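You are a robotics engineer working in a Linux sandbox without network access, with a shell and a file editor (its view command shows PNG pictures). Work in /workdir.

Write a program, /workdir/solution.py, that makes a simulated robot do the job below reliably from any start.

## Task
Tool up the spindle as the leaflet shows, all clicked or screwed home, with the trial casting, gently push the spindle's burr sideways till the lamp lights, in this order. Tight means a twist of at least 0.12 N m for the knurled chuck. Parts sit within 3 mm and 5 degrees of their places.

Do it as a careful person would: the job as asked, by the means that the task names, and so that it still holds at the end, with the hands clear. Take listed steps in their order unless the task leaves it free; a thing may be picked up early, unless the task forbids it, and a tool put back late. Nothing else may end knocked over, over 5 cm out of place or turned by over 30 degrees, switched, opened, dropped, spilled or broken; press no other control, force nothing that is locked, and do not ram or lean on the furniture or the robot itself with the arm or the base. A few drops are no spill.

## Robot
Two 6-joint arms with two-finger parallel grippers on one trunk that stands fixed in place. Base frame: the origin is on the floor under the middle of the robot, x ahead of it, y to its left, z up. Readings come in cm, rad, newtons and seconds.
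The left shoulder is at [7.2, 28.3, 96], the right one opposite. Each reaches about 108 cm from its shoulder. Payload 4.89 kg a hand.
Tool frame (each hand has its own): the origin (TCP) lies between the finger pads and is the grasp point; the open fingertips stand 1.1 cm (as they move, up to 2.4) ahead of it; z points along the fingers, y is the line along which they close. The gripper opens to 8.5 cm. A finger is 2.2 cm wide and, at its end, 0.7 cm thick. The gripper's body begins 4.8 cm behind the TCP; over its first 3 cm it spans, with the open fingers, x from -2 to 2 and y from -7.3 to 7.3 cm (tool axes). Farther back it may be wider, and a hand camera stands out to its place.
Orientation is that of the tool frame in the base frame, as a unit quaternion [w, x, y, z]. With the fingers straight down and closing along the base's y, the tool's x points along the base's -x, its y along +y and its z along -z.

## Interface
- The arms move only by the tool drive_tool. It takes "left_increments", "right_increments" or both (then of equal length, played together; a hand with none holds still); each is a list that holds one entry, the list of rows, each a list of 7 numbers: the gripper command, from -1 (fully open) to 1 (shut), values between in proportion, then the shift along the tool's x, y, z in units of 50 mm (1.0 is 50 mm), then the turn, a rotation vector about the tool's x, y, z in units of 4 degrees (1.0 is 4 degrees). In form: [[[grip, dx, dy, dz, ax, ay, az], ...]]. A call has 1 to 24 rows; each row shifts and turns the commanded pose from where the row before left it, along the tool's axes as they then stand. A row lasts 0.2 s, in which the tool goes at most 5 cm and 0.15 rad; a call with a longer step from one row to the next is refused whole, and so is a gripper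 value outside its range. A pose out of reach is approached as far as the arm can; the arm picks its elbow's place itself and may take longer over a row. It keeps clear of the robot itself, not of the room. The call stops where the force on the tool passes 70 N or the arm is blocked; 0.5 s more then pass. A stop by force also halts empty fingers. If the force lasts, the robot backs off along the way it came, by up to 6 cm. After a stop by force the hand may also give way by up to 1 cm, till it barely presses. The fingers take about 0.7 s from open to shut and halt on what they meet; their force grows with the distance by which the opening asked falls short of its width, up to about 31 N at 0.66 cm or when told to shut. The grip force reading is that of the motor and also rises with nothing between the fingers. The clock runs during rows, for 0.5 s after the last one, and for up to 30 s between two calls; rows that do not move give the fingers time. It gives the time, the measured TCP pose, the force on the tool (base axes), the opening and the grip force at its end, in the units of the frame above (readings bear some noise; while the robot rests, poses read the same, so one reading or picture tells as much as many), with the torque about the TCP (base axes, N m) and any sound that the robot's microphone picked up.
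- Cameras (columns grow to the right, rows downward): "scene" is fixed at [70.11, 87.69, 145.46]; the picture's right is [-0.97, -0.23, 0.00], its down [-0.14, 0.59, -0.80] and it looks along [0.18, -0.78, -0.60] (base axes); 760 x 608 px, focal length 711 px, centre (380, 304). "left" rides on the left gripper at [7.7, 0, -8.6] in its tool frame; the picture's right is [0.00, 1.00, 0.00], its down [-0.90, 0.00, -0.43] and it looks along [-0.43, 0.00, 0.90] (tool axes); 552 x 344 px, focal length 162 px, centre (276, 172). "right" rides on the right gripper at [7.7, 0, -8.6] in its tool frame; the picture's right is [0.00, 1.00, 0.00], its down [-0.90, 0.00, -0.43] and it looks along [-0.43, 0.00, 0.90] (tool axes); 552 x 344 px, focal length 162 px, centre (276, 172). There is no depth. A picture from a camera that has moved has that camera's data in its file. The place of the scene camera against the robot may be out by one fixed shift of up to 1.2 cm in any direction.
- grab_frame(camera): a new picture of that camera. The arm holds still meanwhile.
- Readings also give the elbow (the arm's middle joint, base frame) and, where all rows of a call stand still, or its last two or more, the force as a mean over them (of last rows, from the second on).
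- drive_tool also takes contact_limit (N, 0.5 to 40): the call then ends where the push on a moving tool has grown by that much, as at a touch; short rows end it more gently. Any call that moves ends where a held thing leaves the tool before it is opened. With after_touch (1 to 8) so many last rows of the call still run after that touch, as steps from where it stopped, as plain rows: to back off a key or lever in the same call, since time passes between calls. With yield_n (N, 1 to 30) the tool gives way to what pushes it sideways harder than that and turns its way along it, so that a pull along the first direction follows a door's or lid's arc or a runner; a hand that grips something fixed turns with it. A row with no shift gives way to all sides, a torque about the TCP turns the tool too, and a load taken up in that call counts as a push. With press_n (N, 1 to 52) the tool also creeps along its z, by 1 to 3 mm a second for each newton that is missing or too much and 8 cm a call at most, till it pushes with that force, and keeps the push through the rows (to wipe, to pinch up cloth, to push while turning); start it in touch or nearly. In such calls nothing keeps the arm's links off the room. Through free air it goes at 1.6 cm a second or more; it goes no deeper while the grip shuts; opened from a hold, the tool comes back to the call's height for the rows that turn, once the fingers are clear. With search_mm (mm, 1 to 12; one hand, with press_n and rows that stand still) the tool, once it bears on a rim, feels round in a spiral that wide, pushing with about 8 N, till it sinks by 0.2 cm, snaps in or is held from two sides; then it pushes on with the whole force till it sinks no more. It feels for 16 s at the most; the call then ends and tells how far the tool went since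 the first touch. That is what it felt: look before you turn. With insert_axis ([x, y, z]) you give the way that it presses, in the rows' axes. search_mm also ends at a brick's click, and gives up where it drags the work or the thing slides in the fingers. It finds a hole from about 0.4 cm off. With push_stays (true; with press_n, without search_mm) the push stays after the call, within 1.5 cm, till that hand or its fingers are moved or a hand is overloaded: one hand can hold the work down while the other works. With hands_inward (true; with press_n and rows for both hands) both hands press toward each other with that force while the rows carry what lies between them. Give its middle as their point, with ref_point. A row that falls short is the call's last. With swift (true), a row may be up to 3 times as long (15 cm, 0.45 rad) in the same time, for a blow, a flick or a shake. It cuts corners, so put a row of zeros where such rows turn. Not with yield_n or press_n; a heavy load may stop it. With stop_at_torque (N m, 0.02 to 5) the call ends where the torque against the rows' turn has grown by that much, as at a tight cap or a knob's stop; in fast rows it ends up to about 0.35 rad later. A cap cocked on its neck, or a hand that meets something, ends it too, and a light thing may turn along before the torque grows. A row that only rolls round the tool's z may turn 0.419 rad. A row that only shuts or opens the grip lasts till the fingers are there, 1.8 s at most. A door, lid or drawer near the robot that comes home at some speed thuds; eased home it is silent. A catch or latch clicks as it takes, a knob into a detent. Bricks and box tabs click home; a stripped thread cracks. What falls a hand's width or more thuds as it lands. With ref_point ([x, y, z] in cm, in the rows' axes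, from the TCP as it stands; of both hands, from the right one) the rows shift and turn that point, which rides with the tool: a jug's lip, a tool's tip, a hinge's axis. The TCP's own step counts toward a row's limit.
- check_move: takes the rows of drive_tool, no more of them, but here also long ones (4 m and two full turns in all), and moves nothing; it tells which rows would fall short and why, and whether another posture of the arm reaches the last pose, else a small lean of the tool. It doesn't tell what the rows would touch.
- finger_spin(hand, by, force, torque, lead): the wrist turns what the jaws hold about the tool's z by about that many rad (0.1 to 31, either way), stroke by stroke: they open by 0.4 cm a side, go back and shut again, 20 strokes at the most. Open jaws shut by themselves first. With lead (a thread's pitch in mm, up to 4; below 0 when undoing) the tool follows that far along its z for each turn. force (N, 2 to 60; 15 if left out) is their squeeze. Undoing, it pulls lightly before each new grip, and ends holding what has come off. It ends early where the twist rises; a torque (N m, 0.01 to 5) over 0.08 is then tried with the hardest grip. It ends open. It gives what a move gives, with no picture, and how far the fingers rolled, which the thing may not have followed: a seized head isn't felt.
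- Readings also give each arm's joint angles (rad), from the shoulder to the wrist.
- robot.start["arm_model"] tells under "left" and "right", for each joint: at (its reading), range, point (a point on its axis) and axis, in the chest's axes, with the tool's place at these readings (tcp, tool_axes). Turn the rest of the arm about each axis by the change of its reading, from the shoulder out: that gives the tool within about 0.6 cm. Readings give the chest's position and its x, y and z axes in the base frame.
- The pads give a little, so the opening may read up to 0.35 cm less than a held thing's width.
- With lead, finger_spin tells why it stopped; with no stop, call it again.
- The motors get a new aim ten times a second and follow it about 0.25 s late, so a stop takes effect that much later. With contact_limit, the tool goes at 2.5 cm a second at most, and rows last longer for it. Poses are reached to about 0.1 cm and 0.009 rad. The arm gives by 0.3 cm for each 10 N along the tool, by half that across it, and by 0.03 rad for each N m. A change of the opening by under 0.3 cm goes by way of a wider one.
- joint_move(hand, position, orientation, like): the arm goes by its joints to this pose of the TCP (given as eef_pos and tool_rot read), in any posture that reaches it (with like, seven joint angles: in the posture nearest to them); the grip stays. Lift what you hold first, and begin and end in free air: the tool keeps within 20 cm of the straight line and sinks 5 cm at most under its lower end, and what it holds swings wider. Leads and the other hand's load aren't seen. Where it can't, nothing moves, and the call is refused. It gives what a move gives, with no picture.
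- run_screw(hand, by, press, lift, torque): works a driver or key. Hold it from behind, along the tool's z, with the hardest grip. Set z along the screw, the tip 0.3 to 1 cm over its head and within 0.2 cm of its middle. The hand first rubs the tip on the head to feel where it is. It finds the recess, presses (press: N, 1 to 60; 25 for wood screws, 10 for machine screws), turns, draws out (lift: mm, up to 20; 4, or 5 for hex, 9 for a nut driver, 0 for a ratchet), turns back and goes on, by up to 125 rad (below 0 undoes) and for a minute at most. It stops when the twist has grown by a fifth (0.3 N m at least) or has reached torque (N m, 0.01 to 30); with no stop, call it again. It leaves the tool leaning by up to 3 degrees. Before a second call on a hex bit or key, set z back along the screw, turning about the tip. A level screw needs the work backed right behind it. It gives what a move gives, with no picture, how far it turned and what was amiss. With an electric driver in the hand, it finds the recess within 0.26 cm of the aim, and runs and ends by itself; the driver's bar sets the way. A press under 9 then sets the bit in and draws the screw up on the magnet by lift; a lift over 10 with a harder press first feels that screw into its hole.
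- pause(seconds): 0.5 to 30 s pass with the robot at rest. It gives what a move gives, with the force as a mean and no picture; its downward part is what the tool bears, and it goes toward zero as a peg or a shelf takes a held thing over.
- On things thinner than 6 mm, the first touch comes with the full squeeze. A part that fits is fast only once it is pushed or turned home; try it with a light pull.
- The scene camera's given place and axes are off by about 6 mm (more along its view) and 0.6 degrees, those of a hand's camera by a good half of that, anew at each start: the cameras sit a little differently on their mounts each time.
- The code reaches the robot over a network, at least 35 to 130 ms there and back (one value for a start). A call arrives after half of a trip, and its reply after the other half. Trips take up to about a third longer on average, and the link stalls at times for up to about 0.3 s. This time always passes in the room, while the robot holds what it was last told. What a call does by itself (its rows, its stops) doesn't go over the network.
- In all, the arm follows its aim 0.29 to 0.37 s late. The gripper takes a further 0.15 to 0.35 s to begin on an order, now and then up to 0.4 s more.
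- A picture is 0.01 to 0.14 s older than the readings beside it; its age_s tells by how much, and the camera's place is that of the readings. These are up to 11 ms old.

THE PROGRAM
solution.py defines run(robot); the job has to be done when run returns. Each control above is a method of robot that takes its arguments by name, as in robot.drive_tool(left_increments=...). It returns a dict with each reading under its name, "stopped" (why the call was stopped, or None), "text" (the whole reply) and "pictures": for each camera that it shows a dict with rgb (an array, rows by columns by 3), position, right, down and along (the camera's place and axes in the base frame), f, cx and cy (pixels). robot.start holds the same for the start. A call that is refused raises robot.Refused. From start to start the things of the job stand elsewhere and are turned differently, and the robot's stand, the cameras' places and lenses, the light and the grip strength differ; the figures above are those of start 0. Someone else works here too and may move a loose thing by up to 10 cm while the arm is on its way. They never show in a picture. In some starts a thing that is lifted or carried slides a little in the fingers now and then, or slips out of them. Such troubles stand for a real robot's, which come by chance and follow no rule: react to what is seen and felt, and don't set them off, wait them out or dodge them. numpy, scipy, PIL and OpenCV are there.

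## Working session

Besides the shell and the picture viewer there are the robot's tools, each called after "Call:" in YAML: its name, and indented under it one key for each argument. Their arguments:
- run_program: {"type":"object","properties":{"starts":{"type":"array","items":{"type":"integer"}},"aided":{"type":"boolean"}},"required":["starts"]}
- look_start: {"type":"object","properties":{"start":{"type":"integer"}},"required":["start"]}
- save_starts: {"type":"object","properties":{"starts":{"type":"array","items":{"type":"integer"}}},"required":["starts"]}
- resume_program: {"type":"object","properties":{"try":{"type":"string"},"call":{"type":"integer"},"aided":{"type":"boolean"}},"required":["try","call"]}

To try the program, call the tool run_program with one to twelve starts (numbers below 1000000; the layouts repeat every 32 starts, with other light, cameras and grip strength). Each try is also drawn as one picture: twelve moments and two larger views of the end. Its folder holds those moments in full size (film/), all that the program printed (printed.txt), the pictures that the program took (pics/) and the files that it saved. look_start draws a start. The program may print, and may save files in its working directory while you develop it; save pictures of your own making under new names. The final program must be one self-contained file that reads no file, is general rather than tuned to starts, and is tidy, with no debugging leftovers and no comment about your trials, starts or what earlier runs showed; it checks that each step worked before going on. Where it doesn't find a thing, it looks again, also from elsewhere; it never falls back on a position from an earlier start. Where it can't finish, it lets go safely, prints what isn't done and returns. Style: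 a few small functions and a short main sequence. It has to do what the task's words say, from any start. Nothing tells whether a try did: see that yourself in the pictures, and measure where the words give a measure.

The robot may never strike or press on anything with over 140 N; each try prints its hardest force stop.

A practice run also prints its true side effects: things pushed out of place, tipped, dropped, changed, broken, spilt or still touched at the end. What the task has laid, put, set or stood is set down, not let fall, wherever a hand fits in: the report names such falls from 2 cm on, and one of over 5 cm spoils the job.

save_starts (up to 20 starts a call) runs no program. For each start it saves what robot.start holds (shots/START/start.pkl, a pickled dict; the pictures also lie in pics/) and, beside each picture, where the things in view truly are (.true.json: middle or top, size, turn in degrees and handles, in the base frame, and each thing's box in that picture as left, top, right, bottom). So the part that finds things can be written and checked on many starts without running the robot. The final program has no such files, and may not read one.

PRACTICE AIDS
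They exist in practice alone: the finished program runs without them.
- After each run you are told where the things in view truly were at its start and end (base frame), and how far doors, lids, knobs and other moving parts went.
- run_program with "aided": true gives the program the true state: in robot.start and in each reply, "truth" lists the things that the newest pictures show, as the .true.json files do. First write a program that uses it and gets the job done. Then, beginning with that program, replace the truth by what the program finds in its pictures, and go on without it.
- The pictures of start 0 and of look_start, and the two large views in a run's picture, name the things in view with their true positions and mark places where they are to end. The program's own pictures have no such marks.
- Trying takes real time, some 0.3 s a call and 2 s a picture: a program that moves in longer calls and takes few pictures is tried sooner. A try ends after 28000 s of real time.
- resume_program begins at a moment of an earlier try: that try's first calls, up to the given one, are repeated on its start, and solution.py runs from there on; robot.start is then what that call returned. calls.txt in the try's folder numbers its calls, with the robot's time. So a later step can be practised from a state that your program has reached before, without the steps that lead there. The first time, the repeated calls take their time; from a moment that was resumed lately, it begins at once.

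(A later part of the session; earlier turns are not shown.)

View /workdir/start0/pics/000_scene.png

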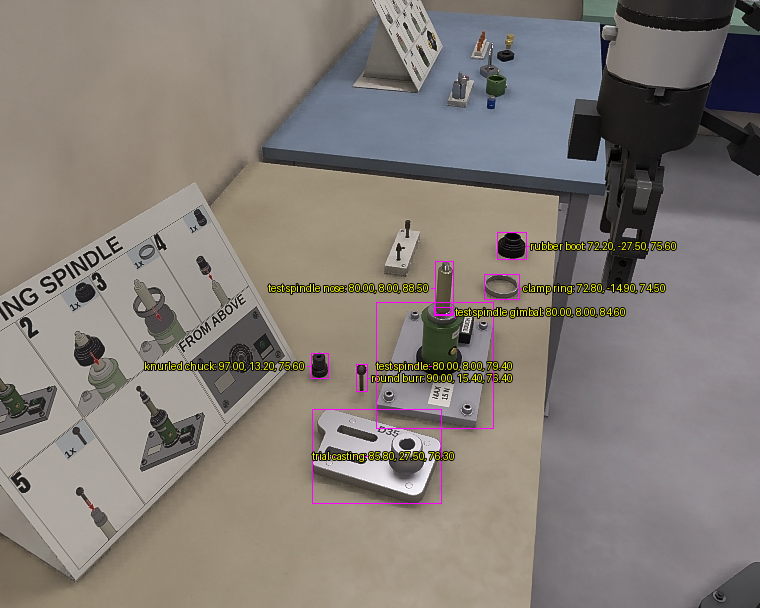

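```bash
cd /workdir && cat dev/lib0.py dev/e7.py dev/e10.py dev/e11.py dev/e12.py dev/e13.py dev/e14.py dev/tab.py dev/fake.py; python3 dev/tab.py; ls runs/019_start0 runs/019_start0/pics | head -60
```

```text
import numpy as np, cv2, pickle, time
from scipy.spatial.transform import Rotation as Rot
np.set_printoptions(precision=2, suppress=True, linewidth=200)
UP=np.array([0,0,1.0])
def quat2R(q): return Rot.from_quat([q[1],q[2],q[3],q[0]]).as_matrix()
def R2quat(R):
    q=Rot.from_matrix(R).as_quat(); return [float(q[3]),float(q[0]),float(q[1]),float(q[2])]
def aim(heading,tilt):
    "fingers lean by tilt (deg) toward heading (deg); camera on the heading side (above)"
    h,t=np.radians(heading),np.radians(tilt)
    f=np.array([np.cos(h),np.sin(h),0])
    z=f*np.sin(t)-UP*np.cos(t); x=f*np.cos(t)+UP*np.sin(t)
    return np.column_stack([x,np.cross(z,x),z])
class Arm:
    def __init__(s,robot,hand):
        s.robot,s.hand=robot,hand; s.grip=-1.0; s.take(robot.start)
    def take(s,r):
        s.r=r; h=s.hand
        s.p=np.array(r[h+'_eef_pos'],float); s.R=quat2R(r[h+'_tool_rot'])
        s.F=np.array(r[h+'_ft_force'],float); s.T=np.array(r[h+'_ft_torque'],float); s.w=r[h+'_grip_width']; s.q=np.array(r[h+'_joint angles'])
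        return r
    def rows(s,p,R,step=4.5,turn=0.14,p0=None,R0=None):
        p0=s.p if p0 is None else p0; R0=s.R if R0 is None else R0
        d=np.array(p,float)-p0; rv=Rot.from_matrix(R0.T@R).as_rotvec()
        n=max(1,int(np.ceil(max(np.linalg.norm(d)/step,np.linalg.norm(rv)/turn))))
        out=[]
        for i in range(n):
            Ri=R0@Rot.from_rotvec(rv*i/n).as_matrix()
            out.append([s.grip,*(Ri.T@d/n/5),*(np.degrees(rv)/n/4)])
        return [[float(v) for v in r] for r in out]
    def drive(s,rows,**k):
        for i in range(0,len(rows),24):
            r=s.take(s.robot.drive_tool(**{s.hand+'_increments':[rows[i:i+24]]},**k))
            if r['stopped']: break
        return r
    def go(s,p=None,R=None,step=4.5,**k):
        return s.drive(s.rows(s.p if p is None else p,s.R if R is None else R,step),**k)
    def by(s,d,step=4.5,**k): return s.go(s.p+np.array(d,float),None,step,**k)
    def jaw(s,w):
        s.grip=float(np.clip(1-2*w/8.5,-1,1)); return s.drive([[s.grip,0,0,0,0,0,0]])
    def still(s,n=3,**k): return s.drive([[s.grip,0,0,0,0,0,0]]*n,**k)
    def look(s,cam=None):
        r=s.robot.grab_frame(camera=cam or s.hand); s.last=r; return r['pictures'][cam or s.hand]
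    def say(s,tag=''):
        extra=[l for l in s.r['text'].split('\n') if not l.startswith(("left_","right_","chest","t:","right joints","left joints"))]
        print(tag,'t',s.r['t'],'p',s.p,'F',s.F,'T',s.T,'w',s.w,'gf',s.r[s.hand+'_grasp_force'],'|',' / '.join(extra))
def truth(r): return {t['name']:t for t in r.get('truth',[])} if isinstance(r.get('truth'),list) else r.get('truth')
def fine(A,p,R=None,n=3):
    R=A.R if R is None else R
    A.drive(A.rows(p,R)+[[A.grip,0,0,0,0,0,0]]*2)
    for i in range(n):
        e=np.linalg.norm(A.p-p); a=np.linalg.norm(Rot.from_matrix(A.R.T@R).as_rotvec())
        if e<0.03 and a<0.004: break
        A.drive(A.rows(p,R)+[[A.grip,0,0,0,0,0,0]]*2)
def where(A,name):
    A.look(); 
    T={t['name']:t for t in A.last['truth']}
    if name not in T:
        A.look('scene'); T={t['name']:t for t in A.last['truth']}
    print('   truth',T.get(name)); return np.array(T[name]['centre']) if name in T else None
def jm(A,p,R=None):
    A.take(A.robot.joint_move(hand=A.hand,position=[float(v) for v in p],orientation=R2quat(A.R if R is None else R)))
def press(A,n,N,d=-UP,**k):
    return A.still(n,press_n=N,insert_axis=[float(v) for v in A.R.T@np.array(d,float)],**k)
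def fwd(h): return np.array([np.cos(np.radians(h)),np.sin(np.radians(h)),0])
def pick(A,name,h,t,ahead,z,w):
    R=aim(h,t); f=fwd(h)
    A.look('scene'); T={q['name']:q for q in A.last['truth']}
    A.jaw(w)
    c=np.array(T[name]['centre'])
    A.go([c[0],c[1],max(A.p[2],95)],R); A.go([c[0],c[1],85],R); c=where(A,name)
    A.go(np.array([c[0],c[1],z+4])-ahead*f,R); c=where(A,name)
    jm(A,np.array([c[0],c[1],z+1.5])-ahead*f,R); A.look()
    A.go(np.array([c[0],c[1],z])-ahead*f,R,step=0.5,contact_limit=4); A.say('down'); A.look()
    A.jaw(0); A.say('shut'); A.look()
    off=(c-A.p)@f
    A.by([0,0,3]); A.say('lift'); where(A,name)
    return off
def center(A,name,S,z):
    for i in range(2):
        c=where(A,name); d=np.array(S)-c; d[2]=0
        p=A.p+d; p[2]=z; jm(A,p)
    A.say('centered')
def run(robot):
    A=Arm(robot,'right'); A.grip=1.0; A.say('start')
    R=aim(70,45); f=fwd(70); S=np.array([75,8,0.])
    for i in range(4):
        r=press(A,8,4); A.say('press')
        if 'snap' in r['text']: break
    A.still(3); A.say('still')
    A.jaw(7); A.say('open'); A.by([0,0,14]); A.say('up'); where(A,'rubber boot')
    off=pick(A,'clamp ring',40,45,0.55,76.25,7.2)
    A.by([0,0,18]); A.go(S-off*f+UP*97,R); jm(A,S-off*f+UP*96,R); A.say('hover')
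    center(A,'clamp ring',S,96)
    A.by([0,0,-6],step=1,contact_limit=4); A.say('down'); center(A,'clamp ring',S,89.5)
    for i in range(5):
        press(A,8,4); A.say('press')
        if A.F[2]>2.5: break
    where(A,'clamp ring')
    for N in (4,8,12,16):
        r=press(A,8,N); A.say('press %d'%N)
        if 'snap' in r['text']: break
    where(A,'clamp ring')
    A.jaw(7.5); A.say('open'); A.by([0,0,14]); A.say('up'); where(A,'clamp ring')
    off=pick(A,'knurled chuck',70,45,0.55,76.5,4.5)
    A.by([0,0,18]); A.go(S-off*f+UP*97,R); jm(A,S-off*f+UP*96,R); center(A,'knurled chuck',S,95.7)
    for i in range(6):
        press(A,6,3); A.say('press')
        if A.F[2]>2: break
    where(A,'knurled chuck')
    press(A,8,6); A.say('press 6')
    where(A,'knurled chuck')
def run(robot):
    A=Arm(robot,'right'); A.grip=-1
    S=np.array([75,8,0.])
    A.by([0,0,4]); A.go([70,-15,103]); A.go([70,-15,103],aim(120,20)); A.go([72,-8,100],aim(80,60)); A.go(S-fwd(80)*5+UP*92,aim(80,85)); A.say('side'); A.look()
    A.go(S-fwd(80)*5+UP*84,aim(80,85)); A.look(); A.go([73,-8,95],aim(80,50)); A.look()
    L=Arm(robot,'left'); L.take(A.r); L.grip=-1
    R=aim(180,0); b=np.array([69,26.7,0])
    L.go(b+UP*100,R); L.go(b+UP*100,aim(-90,45)); L.go(b+[4,0,88],aim(-90,45)); L.look(); L.go(b+[4,10,80],aim(-90,60)); L.look(); L.go(b+[4,10,100],aim(-90,45)); L.go(b+UP*100,R)
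    L.go(b+UP*85,R); c=where(L,'trial casting'); jm(L,b+UP*80,R); L.look(); jm(L,b+UP*77.8,R); L.take(robot.pause(seconds=1)); L.say('tare')
    L.jaw(0); L.say('shut'); L.by([0,0,3],step=1); L.still(4); L.say('lift'); where(L,'trial casting')
    L.go(b+UP*100.5); L.go(S+[0,7.3,100.5]); jm(L,S+[0,6.8,100.5],R); L.still(5); L.say('ready'); where(L,'trial casting'); A.look()
    for i in range(12):
        jm(L,L.p+[0,-0.15,0],R); L.still(4); L.say('push'); A.look(); print([ (t['name'],t['now']) for t in A.last['truth'] if 'now' in t])
        if L.F[1]>9: break
    L.look(); L.look('scene')
    L.by([0,3,0],step=1); L.say('back'); A.look()
def run(robot):
    A=Arm(robot,'right'); A.grip=-1
    S=np.array([75,8,0.])
    L=Arm(robot,'left'); L.grip=-1
    R=aim(180,0); b=np.array([69,26.7,0])
    L.go(b+UP*100,R); L.say(); L.go(b+UP*100,aim(-90,45)); L.say(); L.go(b+[4,0,88],aim(-90,45)); L.say(); L.go(b+[4,10,80],aim(-90,60)); L.say(); L.go(b+[4,10,100],aim(-90,45)); L.say()
    R=aim(-90,0); L.go(b+UP*100,R); L.say()
    L.go(b+UP*85,R); c=where(L,'trial casting'); jm(L,b+UP*80,R); L.look(); jm(L,b+UP*78,R); L.take(robot.pause(seconds=1)); L.say('tare')
    L.jaw(0); L.say('shut'); L.by([0,0,3],step=1); L.still(4); L.say('lift'); where(L,'trial casting')
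    L.go(b+UP*100.5); L.go(S+[0,7.3,100.5]); jm(L,S+[0,6.8,100.5],R); L.still(5); L.say('ready'); where(L,'trial casting'); A.look()
    for i in range(12):
        jm(L,L.p+[0,-0.2,0],R); L.still(4); L.say('push'); A.look(); L.look(); print([ (t['name'],t['now']) for t in A.last['truth']+L.last['truth'] if 'now' in t])
        if L.F[1]>9: break
    L.look('scene')
    L.by([0,3,0],step=1); L.say('back'); A.look(); where(L,'trial casting')
def run(robot):
    A=Arm(robot,'right'); A.grip=-1; A.say()
    S=np.array([75,8,0.])
    A.go(S-fwd(80)*5+UP*84,aim(80,85)); A.say(); print(A.q); A.go([73,-8,95],aim(80,50)); A.say(); print(A.q)
def run(robot):
    A=Arm(robot,'right'); A.grip=1
    p0=np.array([75.0,8.0,101.3]); R=aim(180,0)
    for d in ([0,0.3],[0,0.2],[0.2,0],[0,0.15],[0.15,0],[0,0.1],[0.1,0]):
        jm(A,p0+[*d,0],R); s=A.p-p0
        press(A,10,3); print(d,s,end=' '); A.say('press'); where(A,'round burr')
        A.by([0,0,2],step=0.5)
def run(robot):
    A=Arm(robot,'right'); A.grip=1
    S=np.array([75,8,0.]); center(A,'knurled chuck',S,95.7)
    p0=A.p.copy(); R=aim(70,45); f=fwd(70); l=fwd(160)
    for d in (0.35*l,0.25*l,0.2*l,0.15*l,0.1*l):
        jm(A,p0+d,R); s=A.p-p0
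        press(A,10,3); print(s,end=' '); A.say('press'); where(A,'knurled chuck')
        A.by([0,0,1.5],step=0.3,contact_limit=6); A.say('lift')
import json,pickle,numpy as np
for s in range(32):
    th={}
    for c in ['scene','left','right']:
        for t in json.load(open(f'shots/{s}/pics/000_{c}.true.json'))['things']:
            th.setdefault(t['name'],t)
    d=pickle.load(open(f'shots/{s}/start.pkl','rb'))
    print('==',s,'cam',d['pictures']['scene']['position'],d['pictures']['scene']['f'],d['pictures']['left']['f'],d['pictures']['right']['f'],'L',d['left_eef_pos'],'R',d['right_eef_pos'])
    for n,t in th.items():
        if 'gimbal' in n or 'nose' in n: continue
        print('   ',n,t['centre'],t.get('size'),t.get('yaw'),t.get('tilt'),t.get('foot_top_z'),t.get('handles',''))
"kinematic stand-in for checking the planner without the simulator"
from off import *
from scipy.spatial.transform import Rotation
S=lib('abcdef')
st=pickle.load(open('/workdir/shots/0/start.pkl','rb'))
b=S.Bench(types.SimpleNamespace(start=st))
b.things={'spindle':S.standing([85,18,74],-90),'leaflet':S.standing([110,30,74],-10)}
for arm in b.arms:
    t=time.time(); P=list(b.viewpoints(arm,b.things['spindle'].p,11,(25,30,35))); print(time.time()-t,[(p.heading,p.tilt,round(p.p[2])) for p in P])
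    for p in P[::3]:
        t=time.time(); r=b.route(arm,arm.rest,p); r2=b.route(arm,P[0],p); print(p.heading,r and len(r),r2 and len(r2),round(time.time()-t,2))
== 0 cam [ 70.11  87.69 145.46] 710.9 162.1 162.1 L [62.75, 33.44, 113.47] R [52.1, -20.6, 109.85]
    rubber boot [72.2, -27.5, 75.6] [5.2, 5.2, 3.2] -175.0 0 [74.0, 77.2] 
    clamp ring [72.8, -14.9, 74.5] [5.9, 5.9, 1.1] 118.0 0 [74.0, 75.1] 
    knurled chuck [97.0, 13.2, 75.6] [2.4, 2.4, 3.2] -36.0 0 [74.0, 77.2] 
    round burr [90.0, 15.4, 76.4] [1.6, 1.6, 4.8] 91.0 0 [74.0, 78.7] 
    trial casting [85.8, 27.5, 76.3] [17.0, 10.0, 4.6] 173.0 0 [74.0, 78.6] [[80.8, 28.1, 77.4]]
    test spindle [80.0, 8.0, 79.4] [22.0, 14.0, 10.9] -90.0 0 [74.0, 84.9] 
== 1 cam [ 37.53   7.61 183.97] 667.3 162.1 162.1 L [52.18, 20.49, 112.91] R [67.7, -39.73, 105.8]
    rubber boot [75.3, -12.7, 75.6] [5.2, 5.2, 3.2] 40.0 0 [74.0, 77.2] 
    clamp ring [95.4, -8.4, 74.5] [5.9, 5.9, 1.1] -51.0 0 [74.0, 75.1] 
    knurled chuck [66.3, -28.7, 75.6] [2.4, 2.4, 3.2] -77.0 0 [74.0, 77.2] 
    round burr [74.2, -25.1, 76.4] [1.6, 1.6, 4.8] -161.0 0 [74.0, 78.7] 
    trial casting [74.0, 26.6, 76.3] [17.0, 10.0, 4.6] 179.0 0 [74.0, 78.6] [[69.0, 26.7, 77.4]]
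    test spindle [75.0, 8.0, 79.4] [22.0, 14.0, 10.9] -90.0 0 [74.0, 84.9] 
    barrel burr [86.5, -25.0, 76.8] [1.0, 1.0, 4.8] -90.0 0 [74.4, 79.2] 
    tapered burr [86.5, -17.0, 76.9] [1.1, 1.1, 5.0] -90.0 0 [74.4, 79.4] 
== 2 cam [ 56.33  24.56 183.77] 572.8 162.1 162.1 L [61.05, 21.89, 107.46] R [54.22, -31.87, 105.8]
    rubber boot [99.9, -12.0, 75.6] [5.2, 5.2, 3.2] 36.0 0 [74.0, 77.2] 
    clamp ring [72.5, -34.9, 74.5] [5.9, 5.9, 1.1] -151.0 0 [74.0, 75.1] 
    knurled chuck [98.0, -21.9, 75.6] [2.4, 2.4, 3.2] 8.0 0 [74.0, 77.2] 
    round burr [92.9, -33.2, 75.6] [1.6, 1.6, 4.8] -81.0 52 [73.4, 77.9] 
    trial casting [90.0, 38.1, 76.3] [17.0, 10.0, 4.6] -176.0 0 [74.0, 78.6] [[85.0, 37.7, 77.4]]
    test spindle [80.0, 3.0, 79.4] [22.0, 14.0, 10.9] -90.0 0 [74.0, 84.9] 
== 3 cam [ 40.39  -0.42 181.82] 676.0 162.1 162.1 L [47.14, 5.3, 111.3] R [53.32, -43.4, 113.19]
    rubber boot [73.7, -36.8, 75.6] [5.2, 5.2, 3.2] 129.0 0 [74.0, 77.2] 
    clamp ring [87.0, -45.6, 74.5] [5.9, 5.9, 1.1] -104.0 0 [74.0, 75.1] 
    knurled chuck [107.0, -32.9, 75.6] [2.4, 2.4, 3.2] 116.0 0 [74.0, 77.2] 
    round burr [84.6, -16.3, 76.4] [1.6, 1.6, 4.8] -100.0 0 [74.0, 78.7] 
    trial casting [86.5, 23.7, 76.3] [17.0, 10.0, 4.6] 26.0 0 [74.0, 78.6] [[91.0, 25.9, 77.4]]
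    test spindle [80.0, -2.0, 79.4] [22.0, 14.0, 10.9] -90.0 0 [74.0, 84.9] 
== 4 cam [ 58.6    1.07 182.89] 697.3 162.1 162.1 L [52.82, 18.71, 104.99] R [64.45, -41.78, 109.26]
    rubber boot [72.0, -26.1, 75.6] [5.2, 5.2, 3.2] -24.0 0 [74.0, 77.2] 
    clamp ring [90.1, -3.7, 74.5] [5.9, 5.9, 1.1] -95.0 0 [74.0, 75.1] 
    knurled chuck [79.1, -32.5, 75.6] [2.4, 2.4, 3.2] 74.0 0 [74.0, 77.2] 
    round burr [85.1, -24.0, 76.4] [1.6, 1.6, 4.8] 161.0 0 [74.0, 78.7] 
    trial casting [86.1, 22.9, 76.3] [17.0, 10.0, 4.6] -116.0 0 [74.0, 78.6] [[83.9, 18.4, 77.4]]
    test spindle [75.0, -2.0, 79.4] [22.0, 14.0, 10.9] -90.0 0 [74.0, 84.9] 
    barrel burr [86.5, -35.0, 76.8] [1.0, 1.0, 4.8] -90.0 0 [74.4, 79.2] 
    tapered burr [86.5, -27.0, 76.9] [1.1, 1.1, 5.0] -90.0 0 [74.4, 79.4] 
== 5 cam [ 53.81 -13.46 173.33] 557.4 162.1 162.1 L [60.22, 41.13, 105.89] R [67.88, -26.81, 103.5]
    rubber boot [77.5, -16.7, 75.6] [5.2, 5.2, 3.2] -59.0 0 [74.0, 77.2] 
    clamp ring [92.2, 5.1, 74.5] [5.9, 5.9, 1.1] -7.0 0 [74.0, 75.1] 
    knurled chuck [98.5, 2.1, 75.6] [2.4, 2.4, 3.2] -174.0 0 [74.0, 77.2] 
    round burr [78.0, 2.4, 76.4] [1.6, 1.6, 4.8] 5.0 0 [74.0, 78.7] 
    trial casting [81.6, 44.6, 76.3] [17.0, 10.0, 4.6] -50.0 0 [74.0, 78.6] [[84.8, 40.8, 77.4]]
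    test spindle [80.0, 18.0, 79.4] [22.0, 14.0, 10.9] -90.0 0 [74.0, 84.9] 
    barrel burr [91.5, -15.0, 76.8] [1.0, 1.0, 4.8] -90.0 0 [74.4, 79.2] 
    tapered burr [91.5, -7.0, 76.9] [1.1, 1.1, 5.0] -90.0 0 [74.4, 79.4] 
== 6 cam [ 40.77  -4.56 183.32] 676.1 162.1 162.1 L [68.04, 30.1, 106.95] R [54.45, -24.14, 106.72]
    rubber boot [71.7, -35.3, 75.6] [5.2, 5.2, 3.2] -40.0 0 [74.0, 77.2] 
    clamp ring [93.5, 2.3, 74.5] [5.9, 5.9, 1.1] -124.0 0 [74.0, 75.1] 
    knurled chuck [93.7, -15.1, 75.6] [2.4, 2.4, 3.2] -132.0 0 [74.0, 77.2] 
    round burr [63.9, -5.7, 76.4] [1.6, 1.6, 4.8] 78.0 0 [74.0, 78.7] 
    trial casting [81.9, 30.2, 76.3] [17.0, 10.0, 4.6] 27.0 0 [74.0, 78.6] [[86.4, 32.5, 77.4]]
    test spindle [75.0, 8.0, 79.4] [22.0, 14.0, 10.9] -90.0 0 [74.0, 84.9] 
    leaflet [103.4, 36.1, 87.3] [42.0, 19.3, 26.5] -91.0 0 [74.0, 100.5] 
    barrel burr [86.5, -25.0, 76.8] [1.0, 1.0, 4.8] -90.0 0 [74.4, 79.2] 
    tapered burr [86.5, -17.0, 76.9] [1.1, 1.1, 5.0] -90.0 0 [74.4, 79.4] 
== 7 cam [ 17.03 -82.07 215.05] 835.2 162.1 162.1 L [61.79, 30.62, 105.97] R [53.89, -15.43, 113.18]
    rubber boot [76.9, -21.0, 75.6] [5.2, 5.2, 3.2] -50.0 0 [74.0, 77.2] 
    clamp ring [95.5, 1.4, 74.5] [5.9, 5.9, 1.1] 107.0 0 [74.0, 75.1] 
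    knurled chuck [77.1, -8.6, 75.6] [2.4, 2.4, 3.2] -15.0 0 [74.0, 77.2] 
< truncated lines 247-264 >
...42.4 162.1 162.1 L [60.78, 35.2, 112.06] R [53.35, -17.1, 105.58]
    rubber boot [92.0, 24.8, 75.6] [5.2, 5.2, 3.2] -168.0 0 [74.0, 77.2] 
    clamp ring [92.9, 14.8, 74.5] [5.9, 5.9, 1.1] -16.0 0 [74.0, 75.1] 
    knurled chuck [76.0, -29.8, 75.6] [2.4, 2.4, 3.2] 31.0 0 [74.0, 77.2] 
    round burr [70.4, -11.9, 76.4] [1.6, 1.6, 4.8] -145.0 0 [74.0, 78.7] 
    trial casting [74.8, 40.0, 76.3] [17.0, 10.0, 4.6] -13.0 0 [74.0, 78.6] [[79.6, 38.9, 77.4]]
    test spindle [75.0, 18.0, 79.4] [22.0, 14.0, 10.9] -90.0 0 [74.0, 84.9] 
    barrel burr [86.5, -15.0, 76.8] [1.0, 1.0, 4.8] -90.0 0 [74.4, 79.2] 
    tapered burr [86.5, -7.0, 76.9] [1.1, 1.1, 5.0] -90.0 0 [74.4, 79.4] 
== 11 cam [ 55.06   3.4  185.96] 680.8 162.1 162.1 L [54.79, 11.79, 111.94] R [48.81, -27.53, 107.75]
    rubber boot [65.3, -21.5, 75.6] [5.2, 5.2, 3.2] 112.0 0 [74.0, 77.2] 
    clamp ring [90.5, -7.1, 74.5] [5.9, 5.9, 1.1] -36.0 0 [74.0, 75.1] 
    knurled chuck [70.3, -35.4, 75.6] [2.4, 2.4, 3.2] 90.0 0 [74.0, 77.2] 
    round burr [83.1, -10.7, 76.4] [1.6, 1.6, 4.8] -42.0 0 [74.0, 78.7] 
    trial casting [81.6, 33.4, 76.3] [17.0, 10.0, 4.6] 117.0 0 [74.0, 78.6] [[79.3, 37.9, 77.4]]
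    test spindle [75.0, -2.0, 79.4] [22.0, 14.0, 10.9] -90.0 0 [74.0, 84.9] 
== 12 cam [ 48.43   8.8  181.02] 636.4 162.1 162.1 L [53.02, 18.21, 106.36] R [54.75, -26.13, 104.05]
    rubber boot [96.9, 2.6, 75.6] [5.2, 5.2, 3.2] 167.0 0 [74.0, 77.2] 
    clamp ring [75.0, -25.5, 74.5] [5.9, 5.9, 1.1] -16.0 0 [74.0, 75.1] 
    knurled chuck [71.6, -36.3, 75.6] [2.4, 2.4, 3.2] 13.0 0 [74.0, 77.2] 
    round burr [90.2, -14.3, 76.4] [1.6, 1.6, 4.8] 171.0 0 [74.0, 78.7] 
    trial casting [81.0, 42.3, 76.3] [17.0, 10.0, 4.6] -126.0 0 [74.0, 78.6] [[78.1, 38.3, 77.4]]
    test spindle [80.0, 3.0, 79.4] [22.0, 14.0, 10.9] -90.0 0 [74.0, 84.9] 
== 13 cam [ 35.19  -1.56 182.25] 687.8 162.1 162.1 L [54.52, 13.04, 108.03] R [56.21, -25.93, 111.55]
    rubber boot [67.4, -32.1, 75.6] [5.2, 5.2, 3.2] 91.0 0 [74.0, 77.2] 
    clamp ring [89.7, 5.6, 74.5] [5.9, 5.9, 1.1] -173.0 0 [74.0, 75.1] 
    knurled chuck [93.0, -12.3, 75.6] [2.4, 2.4, 3.2] -8.0 0 [74.0, 77.2] 
    round burr [83.7, -37.4, 76.4] [1.6, 1.6, 4.8] -156.0 0 [74.0, 78.7] 
    trial casting [84.1, 23.0, 76.3] [17.0, 10.0, 4.6] -35.0 0 [74.0, 78.6] [[88.2, 20.1, 77.4]]
    test spindle [75.0, -2.0, 79.4] [22.0, 14.0, 10.9] -90.0 0 [74.0, 84.9] 
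== 14 cam [ 47.5   13.68 177.7 ] 566.7 162.1 162.1 L [54.07, 14.8, 104.53] R [62.41, -30.08, 104.57]
    rubber boot [100.0, -6.5, 75.6] [5.2, 5.2, 3.2] 103.0 0 [74.0, 77.2] 
    clamp ring [82.0, -41.6, 74.5] [5.9, 5.9, 1.1] -143.0 0 [74.0, 75.1] 
    knurled chuck [77.3, -21.6, 75.6] [2.4, 2.4, 3.2] -164.0 0 [74.0, 77.2] 
    round burr [93.8, -6.7, 76.4] [1.6, 1.6, 4.8] -84.0 0 [74.0, 78.7] 
    trial casting [84.8, 26.5, 76.3] [17.0, 10.0, 4.6] 166.0 0 [74.0, 78.6] [[79.9, 27.8, 77.4]]
    test spindle [80.0, 3.0, 79.4] [22.0, 14.0, 10.9] -90.0 0 [74.0, 84.9] 
    barrel burr [91.5, -30.0, 76.8] [1.0, 1.0, 4.8] -90.0 0 [74.4, 79.2] 
    tapered burr [91.5, -22.0, 76.9] [1.1, 1.1, 5.0] -90.0 0 [74.4, 79.4] 
== 15 cam [ 43.38  13.99 184.73] 648.7 162.1 162.1 L [52.33, 20.04, 113.16] R [57.51, -37.07, 107.7]
    rubber boot [79.0, -21.6, 75.6] [5.2, 5.2, 3.2] -101.0 0 [74.0, 77.2] 
    clamp ring [72.2, -35.4, 74.5] [5.9, 5.9, 1.1] -140.0 0 [74.0, 75.1] 
    knurled chuck [86.5, -5.7, 75.6] [2.4, 2.4, 3.2] 98.0 0 [74.0, 77.2] 
    round burr [99.9, -9.2, 76.4] [1.6, 1.6, 4.8] -106.0 0 [74.0, 78.7] 
    trial casting [74.5, 32.0, 76.3] [17.0, 10.0, 4.6] -16.0 0 [74.0, 78.6] [[79.3, 30.6, 77.4]]
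    test spindle [75.0, -2.0, 79.4] [22.0, 14.0, 10.9] -90.0 0 [74.0, 84.9] 
    barrel burr [86.5, -35.0, 76.8] [1.0, 1.0, 4.8] -90.0 0 [74.4, 79.2] 
    tapered burr [86.5, -27.0, 76.9] [1.1, 1.1, 5.0] -90.0 0 [74.4, 79.4] 
== 16 cam [ 37.32 -81.4  110.19] 698.3 162.1 162.1 L [62.48, 20.69, 109.16] R [58.14, -25.8, 112.24]
    rubber boot [69.1, -28.9, 75.6] [5.2, 5.2, 3.2] -58.0 0 [74.0, 77.2] 
    clamp ring [88.4, -11.7, 74.5] [5.9, 5.9, 1.1] 30.0 0 [74.0, 75.1] 
    knurled chuck [99.7, -35.3, 75.6] [2.4, 2.4, 3.2] -66.0 0 [74.0, 77.2] 
    round burr [92.1, 1.4, 76.4] [1.6, 1.6, 4.8] 139.0 0 [74.0, 78.7] 
    trial casting [73.4, 26.0, 76.3] [17.0, 10.0, 4.6] 92.0 0 [74.0, 78.6] [[73.2, 30.9, 77.4]]
    test spindle [75.0, -2.0, 79.4] [22.0, 14.0, 10.9] -90.0 0 [74.0, 84.9] 
    leaflet [94.6, 32.5, 87.3] [42.0, 19.3, 26.5] -79.0 0 [74.0, 100.5] 
== 17 cam [ 47.97  22.99 178.39] 611.2 162.1 162.1 L [57.38, 20.44, 106.52] R [66.98, -44.03, 108.08]
    rubber boot [64.9, -23.6, 75.6] [5.2, 5.2, 3.2] 155.0 0 [74.0, 77.2] 
    clamp ring [68.8, -10.0, 74.5] [5.9, 5.9, 1.1] -87.0 0 [74.0, 75.1] 
    knurled chuck [94.3, -25.6, 75.6] [2.4, 2.4, 3.2] -116.0 0 [74.0, 77.2] 
    round burr [84.8, -33.2, 76.4] [1.6, 1.6, 4.8] -135.0 0 [74.0, 78.7] 
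    trial casting [70.3, 37.4, 76.3] [17.0, 10.0, 4.6] -118.0 0 [74.0, 78.6] [[68.0, 33.0, 77.4]]
    test spindle [75.0, 8.0, 79.4] [22.0, 14.0, 10.9] -90.0 0 [74.0, 84.9] 
    barrel burr [86.5, -25.0, 76.8] [1.0, 1.0, 4.8] -90.0 0 [74.4, 79.2] 
== 18 cam [ 56.48   9.42 181.02] 621.8 162.1 162.1 L [53.51, 16.66, 110.05] R [52.12, -20.66, 108.76]
    rubber boot [79.8, -13.1, 75.6] [5.2, 5.2, 3.2] -38.0 0 [74.0, 77.2] 
    clamp ring [73.7, -23.3, 74.5] [5.9, 5.9, 1.1] -64.0 0 [74.0, 75.1] 
    knurled chuck [85.2, -38.5, 75.6] [2.4, 2.4, 3.2] 45.0 0 [74.0, 77.2] 
    round burr [91.5, -0.4, 76.4] [1.6, 1.6, 4.8] 109.0 0 [74.0, 78.7] 
    trial casting [80.2, 35.0, 76.3] [17.0, 10.0, 4.6] 94.0 0 [74.0, 78.6] [[79.8, 40.0, 77.4]]
    test spindle [75.0, 3.0, 79.4] [22.0, 14.0, 10.9] -90.0 0 [74.0, 84.9] 
== 19 cam [ 60.15  41.75 181.64] 613.9 162.1 162.1 L [61.64, 30.98, 103.49] R [58.9, -21.63, 111.79]
    rubber boot [78.4, -16.2, 75.6] [5.2, 5.2, 3.2] 47.0 0 [74.0, 77.2] 
    clamp ring [93.6, 1.9, 74.5] [5.9, 5.9, 1.1] -20.0 0 [74.0, 75.1] 
    knurled chuck [96.5, -6.3, 75.6] [2.4, 2.4, 3.2] -96.0 0 [74.0, 77.2] 
    round burr [76.7, -25.2, 76.4] [1.6, 1.6, 4.8] 85.0 0 [74.0, 78.7] 
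    trial casting [76.0, 39.1, 76.3] [17.0, 10.0, 4.6] 154.0 0 [74.0, 78.6] [[71.5, 41.4, 77.4]]
    test spindle [75.0, 13.0, 79.4] [22.0, 14.0, 10.9] -90.0 0 [74.0, 84.9] 
    barrel burr [86.5, -20.0, 76.8] [1.0, 1.0, 4.8] -90.0 0 [74.4, 79.2] 
== 20 cam [ 53.21  45.82 213.57] 835.2 162.1 162.1 L [52.2, 20.46, 105.31] R [56.87, -31.46, 112.27]
    rubber boot [96.0, -6.9, 75.6] [5.2, 5.2, 3.2] 32.0 0 [74.0, 77.2] 
    clamp ring [82.8, -22.1, 74.5] [5.9, 5.9, 1.1] -60.0 0 [74.0, 75.1] 
    knurled chuck [91.4, -36.1, 75.6] [2.4, 2.4, 3.2] -5.0 0 [74.0, 77.2] 
    round burr [75.1, -11.4, 76.4] [1.6, 1.6, 4.8] -80.0 0 [74.0, 78.7] 
    trial casting [90.8, 31.3, 76.3] [17.0, 10.0, 4.6] 67.0 0 [74.0, 78.6] [[92.8, 35.9, 77.4]]
    test spindle [85.0, 8.0, 79.4] [22.0, 14.0, 10.9] -90.0 0 [74.0, 84.9] 
== 21 cam [ 58.29   8.12 174.23] 578.2 162.1 162.1 L [66.74, 36.14, 107.39] R [54.16, -14.48, 105.26]
    rubber boot [78.1, -14.4, 75.6] [5.2, 5.2, 3.2] 108.0 0 [74.0, 77.2] 
    clamp ring [91.2, 7.2, 74.5] [5.9, 5.9, 1.1] -25.0 0 [74.0, 75.1] 
    knurled chuck [72.9, -0.8, 75.6] [2.4, 2.4, 3.2] -141.0 0 [74.0, 77.2] 
    round burr [83.6, 3.3, 76.4] [1.6, 1.6, 4.8] 8.0 0 [74.0, 78.7] 
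    trial casting [74.3, 45.0, 76.3] [17.0, 10.0, 4.6] -63.0 0 [74.0, 78.6] [[76.5, 40.5, 77.4]]
    test spindle [75.0, 18.0, 79.4] [22.0, 14.0, 10.9] -90.0 0 [74.0, 84.9] 
    barrel burr [86.5, -15.0, 76.8] [1.0, 1.0, 4.8] -90.0 0 [74.4, 79.2] 
    tapered burr [86.5, -7.0, 76.9] [1.1, 1.1, 5.0] -90.0 0 [74.4, 79.4] 
== 22 cam [ 49.59  81.82 196.7 ] 835.2 162.1 162.1 L [52.5, 19.55, 108.12] R [60.59, -29.74, 113.28]
    rubber boot [88.3, 2.8, 75.6] [5.2, 5.2, 3.2] -146.0 0 [74.0, 77.2] 
    clamp ring [89.0, -14.2, 74.5] [5.9, 5.9, 1.1] -104.0 0 [74.0, 75.1] 
    knurled chuck [81.1, -18.7, 75.6] [2.4, 2.4, 3.2] 54.0 0 [74.0, 77.2] 
    round burr [77.2, -27.1, 76.4] [1.6, 1.6, 4.8] 88.0 0 [74.0, 78.7] 
    trial casting [73.1, 24.4, 76.3] [17.0, 10.0, 4.6] 128.0 0 [74.0, 78.6] [[70.0, 28.3, 77.4]]
    test spindle [75.0, -2.0, 79.4] [22.0, 14.0, 10.9] -90.0 0 [74.0, 84.9] 
    barrel burr [86.5, -35.0, 76.8] [1.0, 1.0, 4.8] -90.0 0 [74.4, 79.2] 
    tapered burr [86.5, -27.0, 76.9] [1.1, 1.1, 5.0] -90.0 0 [74.4, 79.4] 
== 23 cam [ 40.1   15.46 175.72] 802.6 162.1 162.1 L [65.03, 39.54, 110.65] R [59.84, -24.47, 105.56]
    rubber boot [73.7, -12.1, 75.6] [5.2, 5.2, 3.2] -35.0 0 [74.0, 77.2] 
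    clamp ring [88.7, 7.1, 74.5] [5.9, 5.9, 1.1] 80.0 0 [74.0, 75.1] 
    knurled chuck [89.5, -7.9, 75.6] [2.4, 2.4, 3.2] 28.0 0 [74.0, 77.2] 
    round burr [65.4, -9.0, 76.4] [1.6, 1.6, 4.8] 140.0 0 [74.0, 78.7] 
    trial casting [76.0, 37.7, 76.3] [17.0, 10.0, 4.6] -129.0 0 [74.0, 78.6] [[72.9, 33.8, 77.4]]
    test spindle [75.0, 13.0, 79.4] [22.0, 14.0, 10.9] -90.0 0 [74.0, 84.9] 
    barrel burr [86.5, -20.0, 76.8] [1.0, 1.0, 4.8] -90.0 0 [74.4, 79.2] 
    tapered burr [86.5, -12.0, 76.9] [1.1, 1.1, 5.0] -90.0 0 [74.4, 79.4] 
== 24 cam [ 47.45  37.31 183.69] 628.7 162.1 162.1 L [54.68, 12.35, 112.49] R [53.53, -33.96, 105.08]
    rubber boot [98.0, -18.7, 75.6] [5.2, 5.2, 3.2] 20.0 0 [74.0, 77.2] 
    clamp ring [73.2, -12.1, 74.5] [5.9, 5.9, 1.1] -121.0 0 [74.0, 75.1] 
    knurled chuck [91.1, -8.7, 75.6] [2.4, 2.4, 3.2] 67.0 0 [74.0, 77.2] 
    round burr [76.9, -25.9, 76.4] [1.6, 1.6, 4.8] 29.0 0 [74.0, 78.7] 
    trial casting [95.0, 4.4, 76.3] [17.0, 10.0, 4.6] 46.0 0 [74.0, 78.6] [[98.5, 8.0, 77.4]]
    test spindle [75.0, 8.0, 79.4] [22.0, 14.0, 10.9] -90.0 0 [74.0, 84.9] 
    barrel burr [86.5, -25.0, 76.8] [1.0, 1.0, 4.8] -90.0 0 [74.4, 79.2] 
== 25 cam [ 55.39  17.49 176.26] 587.5 162.1 162.1 L [58.84, 17.55, 107.35] R [52.36, -27.94, 107.77]
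    rubber boot [98.3, -16.2, 75.6] [5.2, 5.2, 3.2] -170.0 0 [74.0, 77.2] 
    clamp ring [77.2, -28.9, 74.5] [5.9, 5.9, 1.1] -37.0 0 [74.0, 75.1] 
    knurled chuck [90.8, -6.7, 75.6] [2.4, 2.4, 3.2] -118.0 0 [74.0, 77.2] 
    round burr [66.6, -19.8, 76.4] [1.6, 1.6, 4.8] 108.0 0 [74.0, 78.7] 
    trial casting [83.0, 22.7, 76.3] [17.0, 10.0, 4.6] 63.0 0 [74.0, 78.6] [[85.3, 27.2, 77.4]]
    test spindle [75.0, -2.0, 79.4] [22.0, 14.0, 10.9] -90.0 0 [74.0, 84.9] 
== 26 cam [ 43.93 -51.79 155.53] 725.0 162.1 162.1 L [62.96, 31.95, 107.67] R [52.42, -19.82, 113.0]
    rubber boot [81.0, -11.9, 75.6] [5.2, 5.2, 3.2] -142.0 0 [74.0, 77.2] 
    clamp ring [93.0, -1.5, 74.5] [5.9, 5.9, 1.1] 91.0 0 [74.0, 75.1] 
    knurled chuck [86.5, -30.2, 75.6] [2.4, 2.4, 3.2] 48.0 0 [74.0, 77.2] 
    round burr [93.8, 5.5, 76.4] [1.6, 1.6, 4.8] -169.0 0 [74.0, 78.7] 
    trial casting [86.8, 33.1, 76.3] [17.0, 10.0, 4.6] -26.0 0 [74.0, 78.6] [[91.3, 30.9, 77.4]]
    test spindle [80.0, 8.0, 79.4] [22.0, 14.0, 10.9] -90.0 0 [74.0, 84.9] 
== 27 cam [ 41.74   9.77 178.76] 683.2 162.1 162.1 L [51.91, 21.19, 111.95] R [53.49, -16.78, 106.5]
    rubber boot [66.9, -6.6, 75.6] [5.2, 5.2, 3.2] -158.0 0 [74.0, 77.2] 
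    clamp ring [93.3, 0.7, 74.5] [5.9, 5.9, 1.1] 53.0 0 [74.0, 75.1] 
    knurled chuck [79.3, -21.2, 75.6] [2.4, 2.4, 3.2] 103.0 0 [74.0, 77.2] 
    round burr [100.8, -2.5, 76.4] [1.6, 1.6, 4.8] -72.0 0 [74.0, 78.7] 
    trial casting [83.1, 36.3, 76.3] [17.0, 10.0, 4.6] -37.0 0 [74.0, 78.6] [[87.0, 33.3, 77.4]]
    test spindle [75.0, 13.0, 79.4] [22.0, 14.0, 10.9] -90.0 0 [74.0, 84.9] 
    barrel burr [86.5, -20.0, 76.8] [1.0, 1.0, 4.8] -90.0 0 [74.4, 79.2] 
    tapered burr [86.5, -12.0, 76.9] [1.1, 1.1, 5.0] -90.0 0 [74.4, 79.4] 
== 28 cam [ 52.81  33.32 181.71] 617.9 162.1 162.1 L [56.67, 29.79, 113.25] R [61.35, -15.69, 106.64]
    rubber boot [98.2, -0.9, 75.6] [5.2, 5.2, 3.2] 156.0 0 [74.0, 77.2] 
    clamp ring [93.2, 9.8, 74.5] [5.9, 5.9, 1.1] -172.0 0 [74.0, 75.1] 
    knurled chuck [84.5, -16.5, 75.6] [2.4, 2.4, 3.2] -164.0 0 [74.0, 77.2] 
    round burr [90.8, 22.5, 76.4] [1.6, 1.6, 4.8] -53.0 0 [74.0, 78.7] 
    trial casting [89.1, 38.1, 76.3] [17.0, 10.0, 4.6] 67.0 0 [74.0, 78.6] [[91.1, 42.7, 77.4]]
    test spindle [80.0, 13.0, 79.4] [22.0, 14.0, 10.9] -90.0 0 [74.0, 84.9] 
    barrel burr [91.5, -20.0, 76.8] [1.0, 1.0, 4.8] -90.0 0 [74.4, 79.2] 
    tapered burr [91.5, -12.0, 76.9] [1.1, 1.1, 5.0] -90.0 0 [74.4, 79.4] 
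== 29 cam [ 47.86  13.99 178.28] 835.2 162.1 162.1 L [65.54, 40.89, 109.12] R [51.82, -21.34, 111.09]
    rubber boot [88.5, 5.0, 75.6] [5.2, 5.2, 3.2] 167.0 0 [74.0, 77.2] 
    clamp ring [94.6, -9.7, 74.5] [5.9, 5.9, 1.1] -146.0 0 [74.0, 75.1] 
    knurled chuck [85.9, 11.7, 75.6] [2.4, 2.4, 3.2] -54.0 0 [74.0, 77.2] 
    round burr [85.5, -9.7, 76.4] [1.6, 1.6, 4.8] -64.0 0 [74.0, 78.7] 
    trial casting [74.0, 38.3, 76.3] [17.0, 10.0, 4.6] 153.0 0 [74.0, 78.6] [[69.6, 40.6, 77.4]]
    test spindle [75.0, 8.0, 79.4] [22.0, 14.0, 10.9] -90.0 0 [74.0, 84.9] 
    leaflet [99.3, 37.6, 87.3] [42.0, 19.3, 26.5] -84.0 0 [74.0, 100.5] 
== 30 cam [ 37.4   62.   139.72] 835.2 162.1 162.1 L [67.51, 20.03, 103.59] R [61.77, -40.05, 109.35]
    rubber boot [98.2, -26.5, 75.6] [5.2, 5.2, 3.2] 69.0 0 [74.0, 77.2] 
    clamp ring [88.9, -8.0, 74.5] [5.9, 5.9, 1.1] 177.0 0 [74.0, 75.1] 
    knurled chuck [83.0, -16.7, 75.6] [2.4, 2.4, 3.2] 152.0 0 [74.0, 77.2] 
    round burr [76.2, -22.1, 76.4] [1.6, 1.6, 4.8] -59.0 0 [74.0, 78.7] 
    trial casting [83.8, 27.8, 76.3] [17.0, 10.0, 4.6] 121.0 0 [74.0, 78.6] [[81.2, 32.1, 77.4]]
    test spindle [75.0, -2.0, 79.4] [22.0, 14.0, 10.9] -90.0 0 [74.0, 84.9] 
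    barrel burr [86.5, -35.0, 76.8] [1.0, 1.0, 4.8] -90.0 0 [74.4, 79.2] 
    leaflet [104.2, 20.6, 87.3] [42.0, 19.3, 26.5] -89.0 0 [74.0, 100.5] 
    tapered burr [86.5, -27.0, 76.9] [1.1, 1.1, 5.0] -90.0 0 [74.4, 79.4] 
== 31 cam [ 51.13  17.96 179.48] 629.0 162.1 162.1 L [50.62, 24.14, 110.22] R [51.66, -21.74, 106.08]
    rubber boot [79.8, -21.6, 75.6] [5.2, 5.2, 3.2] -129.0 0 [74.0, 77.2] 
    clamp ring [99.0, 4.9, 74.5] [5.9, 5.9, 1.1] -109.0 0 [74.0, 75.1] 
    knurled chuck [92.2, -27.5, 75.6] [2.4, 2.4, 3.2] 51.0 0 [74.0, 77.2] 
    round burr [80.5, -7.6, 76.4] [1.6, 1.6, 4.8] -129.0 0 [74.0, 78.7] 
    trial casting [78.3, 27.8, 76.3] [17.0, 10.0, 4.6] 162.0 0 [74.0, 78.6] [[73.6, 29.3, 77.4]]
    test spindle [75.0, 8.0, 79.4] [22.0, 14.0, 10.9] -90.0 0 [74.0, 84.9] 
runs/019_start0:
calls.txt
film
film.png
pics
printed.txt
solution.py

runs/019_start0/pics:
000_left.json
000_left.png
000_right.json
000_right.png
000_scene.json
000_scene.png
005_right.json
005_right.png
007_right.json
007_right.png
011_left.json
011_left.png
013_left.json
013_left.png
018_right.json
018_right.png
020_right.json
020_right.png
024_right.json
024_right.png
027_right.json
027_right.png
029_right.json
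029_right.png
034_right.json
034_right.png
036_right.json
036_right.png
039_right.json
039_right.png
045_left.json
045_left.png
047_left.json
047_left.png
052_left.json
052_left.png
055_left.json
055_left.png
057_left.json
057_left.png
059_left.json
059_left.png
062_left.json
062_left.png
```

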